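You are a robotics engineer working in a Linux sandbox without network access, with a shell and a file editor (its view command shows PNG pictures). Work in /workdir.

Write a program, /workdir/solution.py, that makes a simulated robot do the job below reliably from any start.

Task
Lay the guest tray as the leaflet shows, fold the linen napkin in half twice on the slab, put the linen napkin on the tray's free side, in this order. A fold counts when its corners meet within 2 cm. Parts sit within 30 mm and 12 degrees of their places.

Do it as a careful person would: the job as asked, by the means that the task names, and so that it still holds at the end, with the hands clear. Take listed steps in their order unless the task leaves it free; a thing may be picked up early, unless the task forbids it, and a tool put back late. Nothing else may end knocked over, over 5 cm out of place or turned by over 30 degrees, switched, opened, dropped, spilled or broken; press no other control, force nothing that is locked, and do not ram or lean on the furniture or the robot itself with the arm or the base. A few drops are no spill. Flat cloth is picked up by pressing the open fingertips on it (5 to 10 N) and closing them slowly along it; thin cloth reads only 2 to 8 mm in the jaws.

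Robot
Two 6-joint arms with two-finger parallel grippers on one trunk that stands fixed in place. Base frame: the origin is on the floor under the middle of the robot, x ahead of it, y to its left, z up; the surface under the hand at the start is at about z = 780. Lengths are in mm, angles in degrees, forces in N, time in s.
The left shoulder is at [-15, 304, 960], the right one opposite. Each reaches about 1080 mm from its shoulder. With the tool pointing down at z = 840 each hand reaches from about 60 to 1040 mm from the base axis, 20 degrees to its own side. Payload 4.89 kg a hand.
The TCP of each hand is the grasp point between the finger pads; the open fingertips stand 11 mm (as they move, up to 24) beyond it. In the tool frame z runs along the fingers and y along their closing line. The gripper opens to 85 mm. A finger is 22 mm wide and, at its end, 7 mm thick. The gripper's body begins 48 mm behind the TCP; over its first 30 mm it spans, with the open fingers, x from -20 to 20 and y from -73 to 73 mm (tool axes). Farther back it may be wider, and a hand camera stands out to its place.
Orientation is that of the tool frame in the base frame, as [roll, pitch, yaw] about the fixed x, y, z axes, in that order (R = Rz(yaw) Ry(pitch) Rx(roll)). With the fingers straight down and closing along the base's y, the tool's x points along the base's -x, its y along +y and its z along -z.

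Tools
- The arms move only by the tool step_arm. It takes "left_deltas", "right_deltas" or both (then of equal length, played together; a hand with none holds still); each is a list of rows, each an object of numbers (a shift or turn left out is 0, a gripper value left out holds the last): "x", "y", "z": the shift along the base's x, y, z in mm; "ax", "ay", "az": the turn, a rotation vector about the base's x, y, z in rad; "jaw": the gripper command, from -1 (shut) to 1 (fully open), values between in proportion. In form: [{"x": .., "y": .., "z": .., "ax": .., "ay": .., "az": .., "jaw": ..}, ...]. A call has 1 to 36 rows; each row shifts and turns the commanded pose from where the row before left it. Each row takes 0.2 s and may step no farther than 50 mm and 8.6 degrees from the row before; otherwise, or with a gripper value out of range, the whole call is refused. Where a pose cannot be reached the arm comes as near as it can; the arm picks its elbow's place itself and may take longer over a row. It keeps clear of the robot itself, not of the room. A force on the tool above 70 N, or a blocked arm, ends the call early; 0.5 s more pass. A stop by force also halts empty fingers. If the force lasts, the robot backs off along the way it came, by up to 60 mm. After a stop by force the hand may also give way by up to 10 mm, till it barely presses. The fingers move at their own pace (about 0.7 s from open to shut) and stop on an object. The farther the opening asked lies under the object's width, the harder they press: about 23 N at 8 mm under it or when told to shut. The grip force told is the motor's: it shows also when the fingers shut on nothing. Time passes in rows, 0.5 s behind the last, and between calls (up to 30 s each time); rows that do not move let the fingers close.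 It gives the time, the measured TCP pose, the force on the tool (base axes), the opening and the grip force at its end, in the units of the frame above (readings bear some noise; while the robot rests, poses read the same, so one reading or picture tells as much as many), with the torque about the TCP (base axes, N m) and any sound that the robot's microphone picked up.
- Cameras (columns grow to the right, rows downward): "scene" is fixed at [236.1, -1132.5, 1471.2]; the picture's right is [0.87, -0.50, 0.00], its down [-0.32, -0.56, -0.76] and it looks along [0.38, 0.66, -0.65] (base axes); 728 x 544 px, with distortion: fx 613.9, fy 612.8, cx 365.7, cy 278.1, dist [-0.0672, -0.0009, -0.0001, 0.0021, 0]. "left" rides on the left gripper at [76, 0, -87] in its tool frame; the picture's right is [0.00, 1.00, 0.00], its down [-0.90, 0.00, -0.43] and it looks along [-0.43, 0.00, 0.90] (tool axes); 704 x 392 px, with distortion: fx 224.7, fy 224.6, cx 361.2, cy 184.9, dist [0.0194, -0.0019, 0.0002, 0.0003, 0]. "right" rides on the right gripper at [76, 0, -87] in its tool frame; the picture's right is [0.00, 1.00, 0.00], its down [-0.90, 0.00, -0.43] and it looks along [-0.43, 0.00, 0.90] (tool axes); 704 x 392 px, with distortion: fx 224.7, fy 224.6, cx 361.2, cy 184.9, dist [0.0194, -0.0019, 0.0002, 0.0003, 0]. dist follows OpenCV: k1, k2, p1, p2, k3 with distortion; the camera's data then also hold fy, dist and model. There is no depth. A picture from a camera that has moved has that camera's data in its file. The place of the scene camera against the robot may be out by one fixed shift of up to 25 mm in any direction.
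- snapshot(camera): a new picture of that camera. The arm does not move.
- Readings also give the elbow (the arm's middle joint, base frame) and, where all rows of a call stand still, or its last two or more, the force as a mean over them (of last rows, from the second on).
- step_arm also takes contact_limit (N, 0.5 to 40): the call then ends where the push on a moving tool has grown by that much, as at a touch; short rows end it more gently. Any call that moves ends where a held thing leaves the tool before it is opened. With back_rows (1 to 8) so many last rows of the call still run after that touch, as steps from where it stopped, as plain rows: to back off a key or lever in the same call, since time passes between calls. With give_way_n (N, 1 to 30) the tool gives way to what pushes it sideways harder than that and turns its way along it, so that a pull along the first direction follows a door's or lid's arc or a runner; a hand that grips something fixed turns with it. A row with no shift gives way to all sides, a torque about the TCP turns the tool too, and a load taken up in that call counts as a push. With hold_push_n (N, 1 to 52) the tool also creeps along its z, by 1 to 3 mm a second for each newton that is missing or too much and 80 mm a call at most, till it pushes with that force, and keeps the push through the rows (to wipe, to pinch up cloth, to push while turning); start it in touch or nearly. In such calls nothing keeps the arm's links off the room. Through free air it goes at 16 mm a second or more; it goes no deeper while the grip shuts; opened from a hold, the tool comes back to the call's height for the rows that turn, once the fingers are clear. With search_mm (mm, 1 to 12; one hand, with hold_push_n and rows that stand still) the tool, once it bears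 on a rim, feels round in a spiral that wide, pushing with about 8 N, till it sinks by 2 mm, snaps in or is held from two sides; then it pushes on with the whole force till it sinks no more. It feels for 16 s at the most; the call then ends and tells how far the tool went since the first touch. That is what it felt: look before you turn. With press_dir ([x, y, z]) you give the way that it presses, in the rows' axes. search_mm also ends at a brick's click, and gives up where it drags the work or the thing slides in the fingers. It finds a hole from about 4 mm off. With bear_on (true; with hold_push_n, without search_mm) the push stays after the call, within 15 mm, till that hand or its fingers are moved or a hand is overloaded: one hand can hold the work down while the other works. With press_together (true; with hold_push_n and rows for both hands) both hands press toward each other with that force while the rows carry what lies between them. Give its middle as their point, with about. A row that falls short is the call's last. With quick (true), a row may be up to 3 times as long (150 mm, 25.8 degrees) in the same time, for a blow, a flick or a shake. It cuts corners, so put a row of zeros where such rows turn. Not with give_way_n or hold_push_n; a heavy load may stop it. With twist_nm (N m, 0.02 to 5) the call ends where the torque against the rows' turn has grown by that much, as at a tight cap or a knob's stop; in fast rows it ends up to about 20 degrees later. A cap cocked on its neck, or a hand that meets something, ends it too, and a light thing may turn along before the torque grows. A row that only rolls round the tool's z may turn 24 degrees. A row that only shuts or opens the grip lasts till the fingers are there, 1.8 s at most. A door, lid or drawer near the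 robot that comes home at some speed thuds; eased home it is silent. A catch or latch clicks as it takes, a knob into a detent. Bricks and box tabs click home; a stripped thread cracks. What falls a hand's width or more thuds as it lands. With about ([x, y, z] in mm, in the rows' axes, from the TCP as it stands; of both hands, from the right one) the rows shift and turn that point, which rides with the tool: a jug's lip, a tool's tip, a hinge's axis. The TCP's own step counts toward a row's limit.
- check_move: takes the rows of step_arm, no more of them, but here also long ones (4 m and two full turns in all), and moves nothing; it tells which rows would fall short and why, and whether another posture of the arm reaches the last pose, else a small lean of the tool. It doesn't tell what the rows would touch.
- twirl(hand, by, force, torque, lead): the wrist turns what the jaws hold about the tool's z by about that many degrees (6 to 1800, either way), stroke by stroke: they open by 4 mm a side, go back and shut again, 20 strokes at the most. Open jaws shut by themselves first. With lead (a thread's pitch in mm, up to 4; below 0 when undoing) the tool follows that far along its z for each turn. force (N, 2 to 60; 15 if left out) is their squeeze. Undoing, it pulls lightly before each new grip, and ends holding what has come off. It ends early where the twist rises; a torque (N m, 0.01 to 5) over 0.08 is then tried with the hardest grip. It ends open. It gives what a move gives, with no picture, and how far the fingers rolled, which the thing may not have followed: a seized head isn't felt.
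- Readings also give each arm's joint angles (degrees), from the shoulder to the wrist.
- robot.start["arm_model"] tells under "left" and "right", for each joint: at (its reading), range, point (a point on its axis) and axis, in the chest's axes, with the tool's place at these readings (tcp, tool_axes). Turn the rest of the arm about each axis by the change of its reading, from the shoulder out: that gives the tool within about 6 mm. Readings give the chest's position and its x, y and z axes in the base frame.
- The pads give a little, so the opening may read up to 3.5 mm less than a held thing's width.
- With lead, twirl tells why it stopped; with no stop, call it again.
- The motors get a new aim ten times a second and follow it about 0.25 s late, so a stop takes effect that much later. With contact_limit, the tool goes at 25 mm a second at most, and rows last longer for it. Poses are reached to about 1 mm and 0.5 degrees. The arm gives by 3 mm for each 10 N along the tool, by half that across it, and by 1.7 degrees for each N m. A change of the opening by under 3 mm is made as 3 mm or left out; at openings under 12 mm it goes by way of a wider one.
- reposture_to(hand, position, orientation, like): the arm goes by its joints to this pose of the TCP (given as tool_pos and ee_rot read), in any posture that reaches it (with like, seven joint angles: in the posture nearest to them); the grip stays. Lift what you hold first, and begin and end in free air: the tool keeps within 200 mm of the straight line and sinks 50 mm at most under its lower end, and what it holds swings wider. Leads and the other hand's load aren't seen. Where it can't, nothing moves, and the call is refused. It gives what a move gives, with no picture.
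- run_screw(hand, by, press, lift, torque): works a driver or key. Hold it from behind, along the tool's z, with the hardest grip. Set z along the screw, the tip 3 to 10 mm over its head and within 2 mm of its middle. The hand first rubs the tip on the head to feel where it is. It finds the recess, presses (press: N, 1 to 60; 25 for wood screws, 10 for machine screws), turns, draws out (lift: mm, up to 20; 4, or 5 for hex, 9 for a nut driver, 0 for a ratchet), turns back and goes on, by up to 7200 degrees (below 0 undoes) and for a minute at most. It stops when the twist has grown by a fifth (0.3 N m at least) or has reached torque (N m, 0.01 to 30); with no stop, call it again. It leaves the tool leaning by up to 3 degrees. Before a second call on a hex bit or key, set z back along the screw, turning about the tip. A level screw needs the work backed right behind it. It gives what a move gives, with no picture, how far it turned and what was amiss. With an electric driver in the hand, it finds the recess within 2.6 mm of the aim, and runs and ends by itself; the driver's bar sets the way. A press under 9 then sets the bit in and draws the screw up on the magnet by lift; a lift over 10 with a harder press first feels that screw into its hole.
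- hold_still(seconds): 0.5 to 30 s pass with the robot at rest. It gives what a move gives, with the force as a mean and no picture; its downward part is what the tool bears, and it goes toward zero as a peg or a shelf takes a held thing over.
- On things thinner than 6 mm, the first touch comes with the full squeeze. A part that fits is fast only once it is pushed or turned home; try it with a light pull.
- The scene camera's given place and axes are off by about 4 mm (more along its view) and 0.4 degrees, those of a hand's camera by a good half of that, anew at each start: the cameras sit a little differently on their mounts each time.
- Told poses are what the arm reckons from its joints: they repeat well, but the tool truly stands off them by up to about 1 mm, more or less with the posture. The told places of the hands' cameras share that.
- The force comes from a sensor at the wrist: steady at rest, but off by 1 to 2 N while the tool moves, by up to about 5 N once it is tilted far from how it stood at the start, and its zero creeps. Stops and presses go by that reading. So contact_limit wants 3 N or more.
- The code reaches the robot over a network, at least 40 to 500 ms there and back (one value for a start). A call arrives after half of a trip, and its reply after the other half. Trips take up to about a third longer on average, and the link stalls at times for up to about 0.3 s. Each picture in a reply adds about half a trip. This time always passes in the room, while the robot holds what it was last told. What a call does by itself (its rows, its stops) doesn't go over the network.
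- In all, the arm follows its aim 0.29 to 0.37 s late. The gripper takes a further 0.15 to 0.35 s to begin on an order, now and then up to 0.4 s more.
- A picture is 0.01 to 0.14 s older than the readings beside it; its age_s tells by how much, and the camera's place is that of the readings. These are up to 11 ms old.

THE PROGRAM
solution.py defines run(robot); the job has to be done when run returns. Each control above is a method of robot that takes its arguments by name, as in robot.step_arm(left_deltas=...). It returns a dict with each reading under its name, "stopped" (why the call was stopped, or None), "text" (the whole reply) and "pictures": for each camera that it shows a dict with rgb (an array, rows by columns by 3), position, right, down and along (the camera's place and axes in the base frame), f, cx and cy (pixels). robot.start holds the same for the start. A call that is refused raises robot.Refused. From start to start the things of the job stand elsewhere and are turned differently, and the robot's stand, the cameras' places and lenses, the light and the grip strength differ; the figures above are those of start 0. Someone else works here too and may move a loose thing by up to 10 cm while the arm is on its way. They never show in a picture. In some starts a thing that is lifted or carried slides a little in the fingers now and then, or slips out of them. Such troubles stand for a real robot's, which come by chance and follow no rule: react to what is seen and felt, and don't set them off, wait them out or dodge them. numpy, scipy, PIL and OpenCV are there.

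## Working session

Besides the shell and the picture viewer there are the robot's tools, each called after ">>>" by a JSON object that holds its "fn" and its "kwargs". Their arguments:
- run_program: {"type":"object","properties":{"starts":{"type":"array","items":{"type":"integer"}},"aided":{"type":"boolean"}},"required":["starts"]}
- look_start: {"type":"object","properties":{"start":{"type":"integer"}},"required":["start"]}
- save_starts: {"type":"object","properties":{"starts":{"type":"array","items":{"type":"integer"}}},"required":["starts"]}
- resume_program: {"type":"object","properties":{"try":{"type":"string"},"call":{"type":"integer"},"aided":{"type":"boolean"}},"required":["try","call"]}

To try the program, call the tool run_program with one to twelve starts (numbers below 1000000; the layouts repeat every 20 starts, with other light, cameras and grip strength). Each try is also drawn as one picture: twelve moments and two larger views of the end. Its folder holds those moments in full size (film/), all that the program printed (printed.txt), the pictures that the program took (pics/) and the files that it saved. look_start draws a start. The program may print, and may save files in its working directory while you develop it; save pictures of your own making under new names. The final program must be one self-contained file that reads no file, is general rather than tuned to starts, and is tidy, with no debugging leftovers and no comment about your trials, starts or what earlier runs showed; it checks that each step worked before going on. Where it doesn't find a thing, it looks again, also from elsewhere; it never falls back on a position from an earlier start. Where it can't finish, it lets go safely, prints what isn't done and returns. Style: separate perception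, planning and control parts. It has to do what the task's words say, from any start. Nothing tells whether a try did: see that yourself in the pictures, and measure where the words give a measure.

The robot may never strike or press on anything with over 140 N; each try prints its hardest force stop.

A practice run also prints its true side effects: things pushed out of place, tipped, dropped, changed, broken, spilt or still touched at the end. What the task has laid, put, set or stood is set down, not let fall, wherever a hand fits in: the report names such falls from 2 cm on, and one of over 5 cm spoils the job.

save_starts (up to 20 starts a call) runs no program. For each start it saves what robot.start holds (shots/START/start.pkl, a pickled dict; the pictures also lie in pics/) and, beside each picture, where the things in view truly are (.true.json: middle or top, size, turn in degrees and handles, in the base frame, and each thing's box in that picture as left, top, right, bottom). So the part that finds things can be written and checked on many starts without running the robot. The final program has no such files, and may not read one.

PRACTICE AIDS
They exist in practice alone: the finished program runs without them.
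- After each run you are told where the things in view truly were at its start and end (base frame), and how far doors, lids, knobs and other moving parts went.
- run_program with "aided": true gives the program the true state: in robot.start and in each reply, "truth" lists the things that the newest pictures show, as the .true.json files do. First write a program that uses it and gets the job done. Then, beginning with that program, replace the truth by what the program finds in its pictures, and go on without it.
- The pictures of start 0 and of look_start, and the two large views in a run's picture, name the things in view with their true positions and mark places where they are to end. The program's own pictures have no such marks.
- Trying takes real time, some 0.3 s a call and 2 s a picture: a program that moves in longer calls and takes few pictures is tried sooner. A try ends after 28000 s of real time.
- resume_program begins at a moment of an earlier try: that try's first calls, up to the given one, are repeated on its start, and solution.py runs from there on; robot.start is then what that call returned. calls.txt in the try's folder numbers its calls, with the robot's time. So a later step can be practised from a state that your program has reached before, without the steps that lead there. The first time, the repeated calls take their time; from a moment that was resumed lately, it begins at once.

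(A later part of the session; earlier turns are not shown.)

```bash
cd /workdir && cat src/c_cloth_view.py src/g_tray.py
```

```text
def top_view(view, middle, half, z, cell=2.0):
    """The view's channels on a level square (rows along x, columns along y), and its points."""
    ticks = np.arange(-half, half + 1, cell)
    xy = middle + grid(ticks, ticks).reshape(len(ticks), len(ticks), 2)
    return view.colours(at_height(xy, z)), xy


@dataclass
class Tip:
    """A pointed place on the napkin's border, with its angle and the direction that halves it."""
    xy: np.ndarray
    angle: float
    inward: float
    index: int


@dataclass
class Silhouette:
    """The napkin from above: its anticlockwise border, its area and its centre."""
    border: np.ndarray
    area: float
    centre: np.ndarray
    whole: bool

    def tips(self, bluntest=140, arm=24):
        before, after = (bearing((np.roll(self.border, shift, 0) - self.border).T) for shift in (arm, -arm))
        angles = (before - after) % 360
        sharpest = np.min([np.roll(angles, shift) for shift in range(-arm, arm + 1)], 0)
        return [Tip(self.border[i], angles[i], after[i] + angles[i] / 2, i)
                for i in np.flatnonzero((angles == sharpest) & (angles < bluntest))]

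    def bulge(self, first, second):
        """How far the border between two tips strays from their chord, the straighter way round."""
        strays = abs((self.border - first.xy) @ towards(bearing(second.xy - first.xy) + 90))
        low, high = sorted((first.index, second.index))
        return min(strays[low:high + 1].max(), np.r_[strays[high:], strays[:low + 1]].max())

    def rectangle(self):
        """The rectangle along the middles of its sides, as a thing with its two half lengths."""
        _, _, turn = cv2.minAreaRect(self.border.astype(np.float32))
        box = Thing("napkin", self.centre, turn)
        for _ in range(3):
            local = box.local(self.border)
            half = abs(local).max(0)
            ends, slopes = np.zeros((2, 2, 2))
            for axis, (k, sign) in product((0, 1), enumerate((-1, 1))):
                side = local[(sign * local[:, axis] > 0) & (abs(local[:, 1 - axis]) < 0.7 * half[1 - axis])]
                slopes[axis, k], ends[axis, k] = np.polyfit(side[:, 1 - axis], side[:, axis], 1)
            lean = np.average(slopes.mean(1) * [-1, 1], weights=half[::-1] ** 2)
            box = replace(box, xy=box.point(*ends.mean(1)), turn=box.turn + np.degrees(np.arctan(lean)))
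        half = np.diff(ends)[:, 0] / 2
        return (box, half) if half[0] > half[1] else (replace(box, turn=box.turn + 90), half[::-1])

    def gaps(self, points):
        """How far each point lies outside of the border."""
        border = self.border.astype(np.float32)
        return np.array([-cv2.pointPolygonTest(border, tuple(map(float, xy)), True) for xy in points])


def grown(mask, size):
    return cv2.dilate(mask.astype(np.uint8), np.ones((size, size))) > 0


def napkin_silhouette(view, middle, half, foot=SLAB, allowed=None):
    """The largest pale green patch round the middle that lies on the red slab or on the tray."""
    colours, xy = top_view(view, middle, half, foot + 2, 1.5)
    seen = colours[..., SEEN] > 0.99
    allowed = seen if allowed is None else seen & allowed(xy)
    red, blue = cv2.GaussianBlur(colours[..., RED], (0, 0), 1.2), colours[..., BLUE]
    green = allowed & (red < 0.04) & (colours[..., BRIGHT] > 4.3) & (red + blue < -0.2) & (blue < -0.08)
    _, labels, stats, _ = cv2.connectedComponentsWithStats(cv2.erode(green.astype(np.uint8), np.ones((5, 5))))
    cores = [labels == i for i in np.argsort(-stats[:, cv2.CC_STAT_AREA]) if i and stats[i, cv2.CC_STAT_AREA] > 600]
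    cores = [core for core in cores
             if foot > SLAB or (red[grown(core, 41) & ~grown(core, 21)] > 0.2).mean() > 0.5]
    if not cores:
        return None
    core = cores[0]
    level = np.median(colours[core, BRIGHT])
    ground = np.median(colours[allowed & grown(core, 61) & ~core, BRIGHT])
    lit = ramp(colours[..., BRIGHT], min(ground, level - 0.8), level)
    cloth = allowed & (red < np.median(red[core]) - 0.02 + 0.25 * lit) & (lit > (0.0 if foot == SLAB else 0.55)) & (blue < -0.06)
    cloth = cv2.morphologyEx(cloth.astype(np.uint8), cv2.MORPH_OPEN, cv2.getStructuringElement(cv2.MORPH_CROSS, (3, 3)))
    cloth = cv2.morphologyEx(cloth, cv2.MORPH_CLOSE, np.ones((5, 5)))
    _, labels = cv2.connectedComponents(cloth)
    patch = (labels == np.bincount(labels[core]).argmax()).astype(np.uint8)
    contour = max(cv2.findContours(patch, cv2.RETR_EXTERNAL, cv2.CHAIN_APPROX_NONE)[0], key=len)[:, 0]
    border = xy[contour[:, 1], contour[:, 0]]
    if cv2.contourArea(border.astype(np.float32), oriented=True) < 0:
        border = border[::-1]
    moments = cv2.moments(border.astype(np.float32))
    visible = cv2.erode(seen.astype(np.uint8), np.ones((7, 7)), borderValue=0)
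    return Silhouette(border, moments["m00"], np.array([moments["m10"], moments["m01"]]) / moments["m00"],
                      bool(visible[contour[:, 1], contour[:, 0]].all()))


# ---------------------------------------------------------------- the job: laying the tray

CONVINCING = {"tray": 0.5, "leaflet": 0.4, "cup": 0.55, "creamer": 0.42, "saucer": 0.55, "tea cake": 0.4, "rice cake": 0.4}
SYMMETRY = {"cup": 360, "creamer": 360, "saucer": 1, "tea cake": 180, "rice cake": 180}
# Where the camera looks for things, from the middle of the tray.
SEARCH_SPOTS = ([(40, 280), (230, -180), (-40, -360)], [(0, 0), (260, 220), (-110, 400), (380, -330)])


class Table:
    """What stands where on the slab, kept up to date by looking."""

    def __init__(self, arms):
        self.arms, self.known, self.overviews = arms, {}, {}

    @property
    def tray(self):
        return self.known["tray"]

    def things(self, but=None):
        return [thing for name, thing in self.known.items() if name != but]

    def look_at(self, xy, distance, hand=None, **manner):
        hand = hand or ("left" if xy[1] > -30 else "right")
        self.arms.travel({hand: viewpoint(hand, np.asarray(xy, float), distance, **manner)}, self.things())
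        return self.arms.look(hand)

    def find_tray(self):
        spots = [self.tray.xy] if "tray" in self.known else []
        for spot in spots + [np.array(p) for p in ((500, -310), (500, 0), (500, -620), (750, -310), (500, 310))]:
            for rough in find([self.look_at(spot, 540, ahead=0.22)], "tray", spot, (160, 220))[:1]:
                self.known["tray"] = rough
                if rough.score > 0.25 and self.confirm_tray():
                    return
        raise Failure("the tray is not to be seen")

    def confirm_tray(self):
        tray = refine([self.look_at(self.tray.xy, 420, ahead=0.2)], self.tray)
        if tray.score > 0.35 and length(tray.xy - self.tray.xy) < 25:
            self.known["tray"], self.known["surroundings"] = tray, replace(tray, kind="surroundings")
        return self.tray is tray

    def find_leaflet(self):
        for aside in (20, 180, -140):
            self.arms.travel({"right": pose(self.tray.xy + (90, aside), SLAB + 340, 0, (45, 0))}, self.things())
            found = find([self.arms.look("right")], "leaflet", self.tray.xy + (320, aside + 30), (110, 160))
            if found and found[0].score > CONVINCING["leaflet"]:
                self.known["leaflet"] = found[0]
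                return

    def on_tray(self, xy, margin=0.0):
        return (abs(self.tray.local(xy)) < np.array([216, 152]) + margin).all(-1)

    def is_slab(self, xy):
        """Whether points lie on the stretch of slab round the tray, where the job's things can be."""
        bounds = [thing for thing in self.things() if thing.kind in ("leaflet", "surroundings")]
        return (clearance(at_height(xy, SLAB + 10), bounds) > 8) & (xy[..., 0] > self.tray.xy[0] - 260)

    def foot_at(self, xy, name):
        """The height of what a part at this point stands on."""
        feet = [thing.foot + BEARS[thing.kind] for thing in self.things(name)
                if "cake" in name and thing.kind in BEARS and length(thing.xy - xy) < 35]
        return max(feet + [TRAY_FLOOR if self.on_tray(xy) else SLAB])

    def is_taken(self, thing, name):
        """Whether another known thing stands where this one was seen."""
        others = [t for t in self.things(name) if t.kind in POSTS and not ("cake" in name and t.kind in BEARS)]
        return clearance(at_height(thing.xy, SLAB + 10), others) < 5

    def candidates(self, view, name, middle, extent, foot):
        kind = name.rstrip(" 12")
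        feet = (SLAB, TRAY_FLOOR) if kind == "saucer" else (foot,)
        found = [thing for foot in feet for thing in find([view], kind, middle, extent, foot, self.is_slab)]
        found = [refine([view], replace(thing, foot=self.foot_at(thing.xy, name))) for thing in found
                 if kind != "saucer" or self.on_tray(thing.xy) == (thing.foot > SLAB)]
        return sorted((thing for thing in found if not self.is_taken(thing, name)), key=lambda thing: -thing.score)

    def examine(self, name, guess):
        """Look closely for a part where it is thought to be; True if it is there or near."""
        for _ in range(2):
            view = self.look_at(guess.xy, 230 + guess.foot - SLAB)
            found = self.candidates(view, name, guess.xy, 125, guess.foot)
            if not found or found[0].score < 0.7 * CONVINCING[guess.kind]:
                return False
            off, guess = length(found[0].xy - guess.xy), found[0]
            if off < 35:
                break
        if guess.score < CONVINCING[guess.kind]:
            return False
        if guess.kind == "cup":
            guess.turn = handle_turn(view, guess)[0]
        self.known[name] = guess
        return True

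    def overview(self, spot):
        key = tuple(np.round(spot))
        if key not in self.overviews:
            self.overviews[key] = self.look_at(spot, 430, ahead=0.2)
        return self.overviews[key]

    def search(self, name, *spots):
        """Look over the slab from more and more places until the thing is found."""
        self.known.pop(name, None)
        for group in [spots] + [self.tray.xy + offsets for offsets in SEARCH_SPOTS]:
            if name == "napkin":
                found = [napkin_silhouette(self.overview(spot), spot, 300, allowed=self.is_slab) for spot in group]
                if any(found):
                    self.known[name] = Thing(name, max(filter(None, found), key=lambda seen: seen.area).centre)
                    return
                continue
            found = [thing for spot in group for thing in self.candidates(self.overview(spot), name, spot, (200, 260), SLAB)]
            for thing in sorted(found, key=lambda thing: -thing.score)[:3]:
                if thing.score > 0.7 * CONVINCING[thing.kind] and self.examine(name, thing):
                    return
        raise Failure(f"the {name} is not to be seen")

    def locate(self, name, *spots):
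        self.overviews.clear()
        if not any(self.examine(name, replace(self.known[name], xy=spot, foot=self.foot_at(spot, name))) for spot in spots):
            self.search(name, *spots)

    def calibrate(self, hand, thing):
        """See a thing from two opposite sides: half the difference is the camera's offset on its mount."""
        first, second = (refine([self.look_at(thing.xy, 240, hand, yaw=yaw * SIDES[hand])], thing) for yaw in (90, -90))
        if min(first.score, second.score) > 0.5:
            self.arms.camera_offsets[hand] += at_height(second.xy - first.xy, 0.0) / 2 @ tool_axes(self.arms.pose(hand))
        return replace(thing, xy=(first.xy + second.xy) / 2)

    def survey(self):
        self.find_tray()
        self.find_leaflet()
        self.search("napkin")
        self.search("saucer")
        for hand in HANDS:
            self.known["saucer"] = self.calibrate(hand, self.known["saucer"])
        for name in ("cup 1", "cup 2", "creamer", "tea cake", "rice cake"):
            self.search(name)
        cups = sorted((self.known["cup 1"], self.known["cup 2"]), key=lambda cup: self.tray.local(cup.xy)[0])
        self.known["cup 1"], self.known["cup 2"] = cups


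def goal_of(table, name):
    """Where the leaflet wants a part; the cakes go on the middle of what bears them."""
    place, turn = LEAFLET[name]
    xy = table.known[STANDS_ON[name]].xy if name in STANDS_ON else table.tray.point(*place)
    return Thing(table.known[name].kind, xy, table.tray.turn + turn, table.foot_at(xy, name))


def is_laid(table, name, distance, angle):
    thing, goal = table.known[name], goal_of(table, name)
    return length(thing.xy - goal.xy) < distance and abs(wrap(thing.turn - goal.turn, SYMMETRY[thing.kind])) < angle


def carry_part(arms, table, name):
    """One try at taking a part to its place. Returns the points near which it should now be."""
    thing, goal, things = table.known[name], goal_of(table, name), table.things(name)
    grip = GRIPS[thing.kind]
    hand, (grasp, *way, release) = plan_carry(thing, goal, things)
    arms.travel({hand: raised(drawn_back(grasp, grip.slide), 58)}, table.things(), grip.wide)
    seen = refine([arms.look(hand)], thing)
    if seen.score < 0.25 or length(seen.xy - thing.xy) > 10:
        return [thing.xy]
    grasp, way[0] = (shifted(p, at_height(seen.xy - thing.xy, 0.0)) for p in (grasp, way[0]))

    def is_held():
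        return grip.thickness[0] < arms.opening(hand) < grip.thickness[1]

    def let_go(opening):
        arms.grip([hand], opening)
        arms.withdraw([hand], grip.slide)

    if arms.move({hand: [drawn_back(grasp, grip.slide), grasp]}, step=5, contact_limit=6):
        arms.grip([hand], 0)
    if not is_held() or abs(arms.opening(hand) - grip.wide) < 4:
        let_go(grip.wide)
        return [thing.xy]
    arms.move({hand: way}, step=32)
    if not is_held():
        lost = arms.pose(hand)[:2] + thing.xy - grasp[:2]
        let_go(grip.wide)
        return [lost, thing.xy]
    if arms.move({hand: [way[-1], raised(release, 12)]}, step=5, contact_limit=5):
        arms.move({hand: [raised(release, -8)]}, step=2, contact_limit=4)
    let_go(grip.loose)
    return [goal.xy]


def lay_part(arms, table, name):
    for attempt in range(7):
        if is_laid(table, name, *((12, 6) if attempt < 3 else (22, 10))):
            return
        if not table.confirm_tray():
            table.find_tray()
        table.locate(name, *carry_part(arms, table, name))
    if not is_laid(table, name, 28, 12):
        raise Failure(f"the {name} is not in its place")
```

```bash
cd /workdir && cat src/d_planning.py; cat dev/pairs.py dev/seq.py dev/big.py; cat tmp/t9.py
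```

```text
# ---------------------------------------------------------------- planning: arms and room

SIDES = {"left": 1, "right": -1}
CAMERA = np.array([76.0, 0.0, -87.0])
TRAVEL_LEVEL = SLAB + 120
GRIPPER_BALLS = np.array([
    (0, 0, 8, 17), (0, 22, -22, 22), (0, -22, -22, 22), (0, 45, -50, 22), (0, -45, -50, 22),
    (0, 48, -80, 24), (0, -48, -80, 24), (0, 0, -75, 30), (0, 0, -115, 40), (50, 0, -100, 22),
    (80, 0, -97, 28), (-38, 0, -100, 24), (0, 0, -160, 44), (0, 0, -200, 44), (0, 0, -245, 50)], float)
# Upright cylinders round a thing: offset along its turn, radius, height.
POSTS = {"cup": [(0, 46, 63), (60, 13, 56)], "creamer": [(0, 28, 66), (20, 12, 66)], "saucer": [(0, 76, 20)],
         "tea cake": [(-4, 24, 22), (4, 24, 22)], "rice cake": [(-4, 24, 22), (4, 24, 22)], "napkin": [(0, 120, 50)]}


def other(hand):
    return HANDS[hand == "left"]


def shoulder(hand):
    return np.array([60.0, 420.0 * SIDES[hand], 960.0])


def wrist_and_heading(hand, p):
    wrist = drawn_back(p, 242)[:3]
    out = (wrist - shoulder(hand))[:2]
    return wrist, bearing(out) + SIDES[hand] * np.degrees(np.arcsin(134 / max(length(out), 134)))


def unwound(hand, p):
    """The same pose, its yaw counted within the range of the last joint."""
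    heading = wrist_and_heading(hand, p)[1]
    return np.r_[p[:3], heading + wrap(p[3] - heading), p[4:]]


def arm_shape(hand, p):
    """Balls (x, y, z, radius) that cover the arm, and the slack to the limits of its reach."""
    axes, base = tool_axes(p), shoulder(hand)
    wrist, heading = wrist_and_heading(hand, p)
    ahead, across = at_height(towards([heading, heading + 90]), 0.0)
    offset = np.cross(axes[:, 2], across)
    knee = wrist - 100 * offset / length(offset)
    far, high = (knee - base) @ ahead, knee[2] - base[2]
    span = np.hypot(far, high)
    rise = np.arctan2(high, far) + np.arccos(np.clip((425 ** 2 + span ** 2 - 392 ** 2) / (850 * span), -1, 1))
    elbow, out = base + 425 * (np.cos(rise) * ahead + np.sin(rise) * UP), SIDES[hand] * across
    links = [(base - 138 * out, elbow - 138 * out, 58, 10), (elbow - 7 * out, knee + 127 * out, 48, 10),
             (knee + 127 * out, knee, 46, 4), (knee, wrist, 46, 4)]
    balls = [np.linspace(np.r_[start, radius], np.r_[end, radius], count) for start, end, radius, count in links]
    balls.append(np.c_[p[:3] + GRIPPER_BALLS[:, :3] @ axes.T, GRIPPER_BALLS[:, 3]])
    return np.vstack(balls), min(805 - span, span - 172, 3 * (170 - abs(heading - p[3])))


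def slack(hand, p):
    return arm_shape(hand, p)[1]


def gripper_points(p, opening):
    tip, half = finger_reach(opening), opening / 2
    quarter = [(11, half, tip), (11, half + 7, tip), (11, half + 13, tip - 20), (15, half + 22, tip - 32),
               (19, half + 30, tip - 42), (19, 71, -70), (19, 71, -92), (19, 0, -48)]
    points = [(sx * x, sy * y, z) for x, y, z in quarter for sx in (-1, 1) for sy in (-1, 1)]
    return p[:3] + np.array(points + list(product((-55, 60, 100), (-21, 21), (-80, -118)))) @ tool_axes(p).T


def clearance(points, things):
    """How far each point keeps from the things."""
    room = np.full(points.shape[:-1], 300.0)
    for thing in things:
        u, v = np.moveaxis(thing.local(points[..., :2]), -1, 0)
        z = points[..., 2] - thing.foot
        if thing.kind == "leaflet":
            solids = [(abs(u) - 212, z - 267, 0.47 * z - 0.88 * v, v - 300)]
        elif thing.kind == "tray":
            solids = [(abs(u) - 216, abs(v) - 152, z - 23, np.minimum(170 - abs(u), 132 - abs(v)))]
        elif thing.kind == "surroundings":
            solids = [(565 - u, z - 320), (u + 745, z - 110), (560 - v, z - 110)]
        else:
            solids = [(np.hypot(u - offset, v) - radius, z - top) for offset, radius, top in POSTS[thing.kind]]
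        room = np.min([room] + [np.max(solid, 0) for solid in solids], 0)
    return room


def room_at(poses, things, opening):
    """The least of the hands' clearance, the arms' slack and the gap between the arms."""
    rooms, shapes = [], []
    for hand, p in poses.items():
        balls, spare = arm_shape(hand, p)
        links = np.vstack([balls[:-len(GRIPPER_BALLS)], balls[-3:]])
        rooms += [spare, clearance(gripper_points(p, opening), things).min(),
                  (np.minimum(clearance(links[:, :3], things), links[:, 2] - SLAB) - links[:, 3]).min()]
        shapes.append(balls)
    if len(shapes) == 2:
        a, b = shapes
        rooms.append((length(a[:, None, :3] - b[:, :3]) - a[:, 3:] - b[:, 3]).min())
    return min(rooms)


def in_steps(paths, step, turn):
    """Paths of equally many poses, cut into rows that are short enough for all hands."""
    paths = np.array(paths)
    legs = np.diff(paths, axis=1)
    counts = np.maximum(length(legs[..., :3]) / step, length(legs[..., 3:]) / turn).max(0)
    rows = [np.linspace(paths[:, i], paths[:, i + 1], max(2, 1 + int(np.ceil(count))))[1:]
            for i, count in enumerate(counts) if count > 1e-6 or i == len(counts) - 1]
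    return np.concatenate([paths[None, :, 0]] + rows).swapaxes(0, 1)


def room_along(paths, things, opening):
    """The least room on the way, after its first pose."""
    rows = in_steps(list(paths.values()), 60, 25).swapaxes(0, 1)[1:]
    return min(room_at(dict(zip(paths, row)), things, opening) for row in rows)


def transit(starts, goals, things, opening):
    """Ways for both empty hands: up, across and down, with a bend where the straight way is barred."""
    best, best_room = None, -np.inf
    for back, up, aside in ((0, 0, 0), (80, 0, 0), (-80, 60, 0), (0, 60, 120), (160, 60, 0), (80, 160, 0)):
        paths = {}
        for hand in HANDS:
            if hand not in goals:
                paths[hand] = [starts[hand]] * 5
                continue
            first, last = (at_level(p, max(p[2], TRAVEL_LEVEL)) for p in (starts[hand], goals[hand]))
            middle = shifted((first + last) / 2, (-back, aside * SIDES[hand], up))
            paths[hand] = [starts[hand], first, middle, last, goals[hand]]
        room = room_along({hand: path[1:4] for hand, path in paths.items()}, things, opening)
        if room > best_room:
            best, best_room = {hand: paths[hand][1:] for hand in goals}, room
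        if room > 4:
            break
    return best, best_room


def within_reach(hand, pose_for, xy):
    """The first of ever more leaning poses that the arm reaches."""
    out = towards(bearing(xy - shoulder(hand)[:2]))
    poses = [pose_for(lean * out) for lean in (0, 8, -8, 16, -16, 24, 32, 40, 48)]
    return max(poses, key=lambda p: min(slack(hand, p), 12))


def viewpoint(hand, xy, distance, ahead=0.13, yaw=0.0):
    """A pose from which the hand's camera shows a point on the slab clear of the fingers."""
    def pose_for(lean):
        p = pose(xy, SLAB, yaw, lean)
        return shifted(p, -tool_axes(p) @ (CAMERA + distance * np.array([-ahead, 0, 1])))
    return within_reach(hand, pose_for, xy)


def resting_pose(hand):
    return pose((420, 540 * SIDES[hand]), SLAB + 330)


# ---------------------------------------------------------------- planning: the parts

TRAY_FLOOR = SLAB + 3
# The leaflet's steps: the part, its place on the tray (to the right, to the back) and its turn.
LEAFLET = {"cup 1": ((-97, 85), 180), "cup 2": ((31, 85), 180), "creamer": ((126, 89), -90),
           "saucer": ((88, -53), 0), "tea cake": ((88, -53), 0), "rice cake": ((88, -53), 0)}
STANDS_ON = {"tea cake": "saucer", "rice cake": "tea cake"}
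FREE_SIDE = (-85, -48)
# How far a part that stands on another has its foot above that one's.
BEARS = {"saucer": 6, "tea cake": 22}


@dataclass
class Grip:
    """How a part is held: poses in its own frame with their costs, and the jaws' openings."""
    holds: list
    wide: float
    loose: float
    thickness: tuple
    radius: float
    slide: float = 0.0


def saucer_hold(side, flip):
    rim = pose(75 * towards(side), 19, side + flip, -50 * towards(side))
    return shifted(drawn_back(rim, 11), -5 * at_height(np.cos(np.radians(50)) * towards(side), -np.sin(np.radians(50))))


CAKE_GRIP = Grip([(pose((0, 0), 28, yaw), 0 if yaw % 180 else 12) for yaw in (90, -90, 0, 180)], 58, 52, (28, 46), 38)
GRIPS = {
    "cup": Grip([(pose(42 * towards(side), 65, side + flip, roll * towards(side + 90) - 7 * towards(side)),
                  abs(roll) / 4 + 5 * (abs(side) < 90))
                 for side in (180, 150, -150, 120, -120, 90, -90, 60, -60) for flip in (90, -90) for roll in (0, 22, -22)],
                28, 20, (3, 13), 72),
    "creamer": Grip([(pose((0, 0), 48, yaw + flip), abs(yaw) / 20) for yaw in range(-50, 51, 10) for flip in (0, 180)],
                    72, 64, (44, 60), 40),
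    "saucer": Grip([(saucer_hold(side, flip), 0) for side in range(0, 360, 30) for flip in (90, -90)],
                   22, 22, (2.5, 13), 76, slide=22),
    "tea cake": CAKE_GRIP,
    "rice cake": CAKE_GRIP,
}


def held_pose(hand, thing, hold):
    lean = thing.point(*hold[4:]) - thing.xy
    return unwound(hand, pose(thing.point(*hold[:2]), thing.foot + hold[2], thing.turn + hold[3], lean))


def route(start, goal, level, radius, things):
    """The corners of a short way for a round thing whose foot passes at that level, and its room."""
    tall = [t for t in things if t.kind in POSTS and clearance(at_height(t.xy, level - 6), [t]) < 0]
    nodes = np.vstack([start, goal] + [t.xy + (POSTS[t.kind][0][1] + radius + margin) * towards(np.arange(0, 360, 45))
                                       for t in tall for margin in (25, 65)])
    marks = np.linspace(*np.broadcast_arrays(nodes[:, None], nodes), 24)
    room = clearance(at_height(marks, level), tall + [t for t in things if t.kind in ("leaflet", "surroundings")]) - radius
    cost = (length(nodes[:, None] - nodes) + 20) * (1 + (np.clip(22 - room, 0, None) / 5) ** 2).mean(0)
    after, way = shortest_path(cost, indices=1, return_predecessors=True)[1], [0]
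    while way[-1] != 1:
        way.append(after[way[-1]])
    return nodes[way], room[:, way[:-1], way[1:]].min() - min(room[0, 0, 0], room[0, 1, 1], 0)


def ways_to_hold(thing, goal, things):
    """Hands and holds that have room both at the thing and at its goal, best first."""
    grip, options = GRIPS[thing.kind], []
    turns = thing.turn + np.array([0, 30, -30, 60, -60]) if thing.kind == "saucer" else [goal.turn]
    for hand, (hold, cost) in product(HANDS, grip.holds):
        first = held_pose(hand, thing, hold)
        first_room = min(room_at({hand: first}, things, grip.wide), slack(hand, raised(first, 60)))
        for turn in turns if first_room > 0 else ():
            last = held_pose(hand, replace(goal, turn=turn), hold)
            rooms = np.minimum([first_room, room_at({hand: last}, things, grip.loose)], 16)
            twist = abs(last[3] - first[3]) + abs(first[3]) + abs(last[3])
            if rooms.min() > 0:
                options.append((rooms.min() + rooms.mean() - cost - twist / 40, hand, hold, first, last))
    return [option[1:] for option in sorted(options, key=lambda option: -option[0])]


def plan_carry(thing, goal, things):
    """The hand, and its poses from the grasp, by a low way round the others, to the release."""
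    grip = GRIPS[thing.kind]
    things = [t for t in things if t.kind not in BEARS or min(length(t.xy - thing.xy), length(t.xy - goal.xy)) > 45]
    options = ways_to_hold(thing, goal, things)
    for level in (max(SLAB + 40, goal.foot + 17, thing.foot + 17), SLAB + 85):
        corners, room = route(thing.xy, goal.xy, level, grip.radius, things)
        marks = np.r_[0, np.cumsum(length(np.diff(corners, axis=0)) + 1)]
        for hand, hold, first, last in options[:8] if room >= 0 else ():
            turn = last[3] - first[3]
            shares = np.linspace(0, 1, 2 + int(max(marks[-1] / 28, abs(turn) / 6.5)))
            xy = np.stack([np.interp(shares * marks[-1], marks, axis) for axis in corners.T], -1)
            way = [held_pose(hand, Thing(thing.kind, p, thing.turn + share * turn, level), hold)
                   for p, share in zip(xy, shares)]
            if room_along({hand: [first] + way}, things, grip.loose) > 0:
                return hand, [first] + way + [last]
    raise Failure(f"no room to take the {thing.kind} to its place")


# python dev/pairs.py batch [v] : corner distances through the folds
import re,glob,sys,ast,numpy as np
np.set_printoptions(precision=0,suppress=True,linewidth=220)
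for f in sorted(glob.glob(f'/workdir/runs/{sys.argv[1]}_start*/log.txt')):
    T=open(f).read().split('\n'); tag=None; out=[]
    for l in T:
        m=re.search(r'DRAPE (\w+)',l)
        if m: tag=m[1]; out.append('\n   '+tag[:10]+':') if tag!='spread' else 0
        m=re.search(r'\] +(pinch|laid|free|ironed|precreased|pressed).*?(\[\[[-\d, \[\]]*\]\])$',l)
        if m and tag and tag!='spread':
            C=np.array(ast.literal_eval(m[2])); D=np.linalg.norm(C[:,None]-C,axis=2); d=np.sort(D[np.triu_indices(4,1)])
            out.append(f'{m[1]} '+(f'{d[0]:.0f},{d[1]:.0f}' if d[2]>90 else f'[{d[-1]:.0f}]')+(' '+str((C-C.mean(0)*[1,1,0]-[0,0,781]).round().astype(int).tolist()).replace(' ','') if m[1]=='free' and d[2]<90 and len(sys.argv)>2 else ''))
    if out: print(f.split('/')[3][4:],' '.join(re.findall(r": '?([\w.-]+)",T[0])),' '.join(out))
# python dev/seq.py batch starts... -> rows of napkin pictures with planned grips
import sys,re; sys.path.insert(0,'/workdir/dev')
from pt import *
batch=sys.argv[1]; rows=[]; H=210; sc=float(sys.argv[2])
for s in sys.argv[3:]:
    d=f'/workdir/runs/{batch}_start{s}'; ev=pickle.load(open(d+'/events.pkl','rb')); ims=[]
    dr=[e for e in ev if e[1]=='DRAPE']
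    fs=sorted(glob.glob(d+'/p[0-9]*.pkl'))
    for n,tag,D in [(e[2],e[3],e[4]) for e in dr]+[(len(fs),'end',None)]:
        v,T=load(fs[n-1]); nap=[t for t in T if t['name']=='linen napkin']
        c=np.array(nap[0]['centre'][:2]) if nap else np.array([550,100])
        sil=napkin_silhouette(v,c,260)
        im=draw(v,c,H,sc,None,T,f'{s} {tag}')
        px=lambda p:(int((c[1]+H-p[1])/sc),int((c[0]+H-p[0])/sc))
        for h,g in (D['grips'].items() if D else ()):
            g=np.array(g); u=towards(g[2]+90)*D['opening']/2
            cv2.line(im,px(g[:2]-u),px(g[:2]+u),(255,0,0),2)
        ims.append(im)
    rows.append(ims)
n=max(map(len,rows))
sheet([im for r in rows for im in r+[r[0]*0]*(n-len(r))],n)
# python dev/big.py cols half scale run:picno ... 
import sys; sys.path.insert(0,'/workdir/dev')
from pt import *
ims=[]
for a in sys.argv[4:]:
    d,n=a.split(':'); f=glob.glob(f'/workdir/runs/{d.replace("s","_start")}/p{int(n):03d}_*.pkl')[0]
    v,T=load(f); nap=[t for t in T if t['name']=='linen napkin']; c=np.array(nap[0]['centre'][:2])
    ims.append(draw(v,c,int(sys.argv[2]),float(sys.argv[3]),None,T,a))
sheet(ims,int(sys.argv[1]))
import re,glob,numpy as np,ast
exec(open('src/a_common.py').read())
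np.set_printoptions(precision=0,suppress=True,linewidth=220)
import sys
for f in sorted(glob.glob(f'runs/{sys.argv[1]}_start*/log.txt')):
    for l in open(f):
        m=re.search(r'seen (\d+) area ([\d.]+) \w+ rect \[(.*?)\] (\S+) \[(.*?)\] gaps \[(.*?)\] (\[\[.*\]\])',l)
        if m and float(m[2])>.85:
            xy=np.array(m[3].split(),float); t=float(m[4]); h=np.array(m[5].split(),float)/2; g=np.array(m[6].split(),float); C=np.array(ast.literal_eval(m[7]))
            b=Thing('n',xy,t); K=np.array([b.point(*(h*s)) for s in ((1,1),(-1,1),(-1,-1),(1,-1))])
            out=[]
            for k,gg in zip(K,g):
                i=length(C[:,:2]-k).argmin(); out.append(f'g{gg:.0f}:d{length(C[i,:2]-k):.0f}z{C[i,2]-781}')
            print(f[9:16],l[:6],m[2],2*h,out)
```

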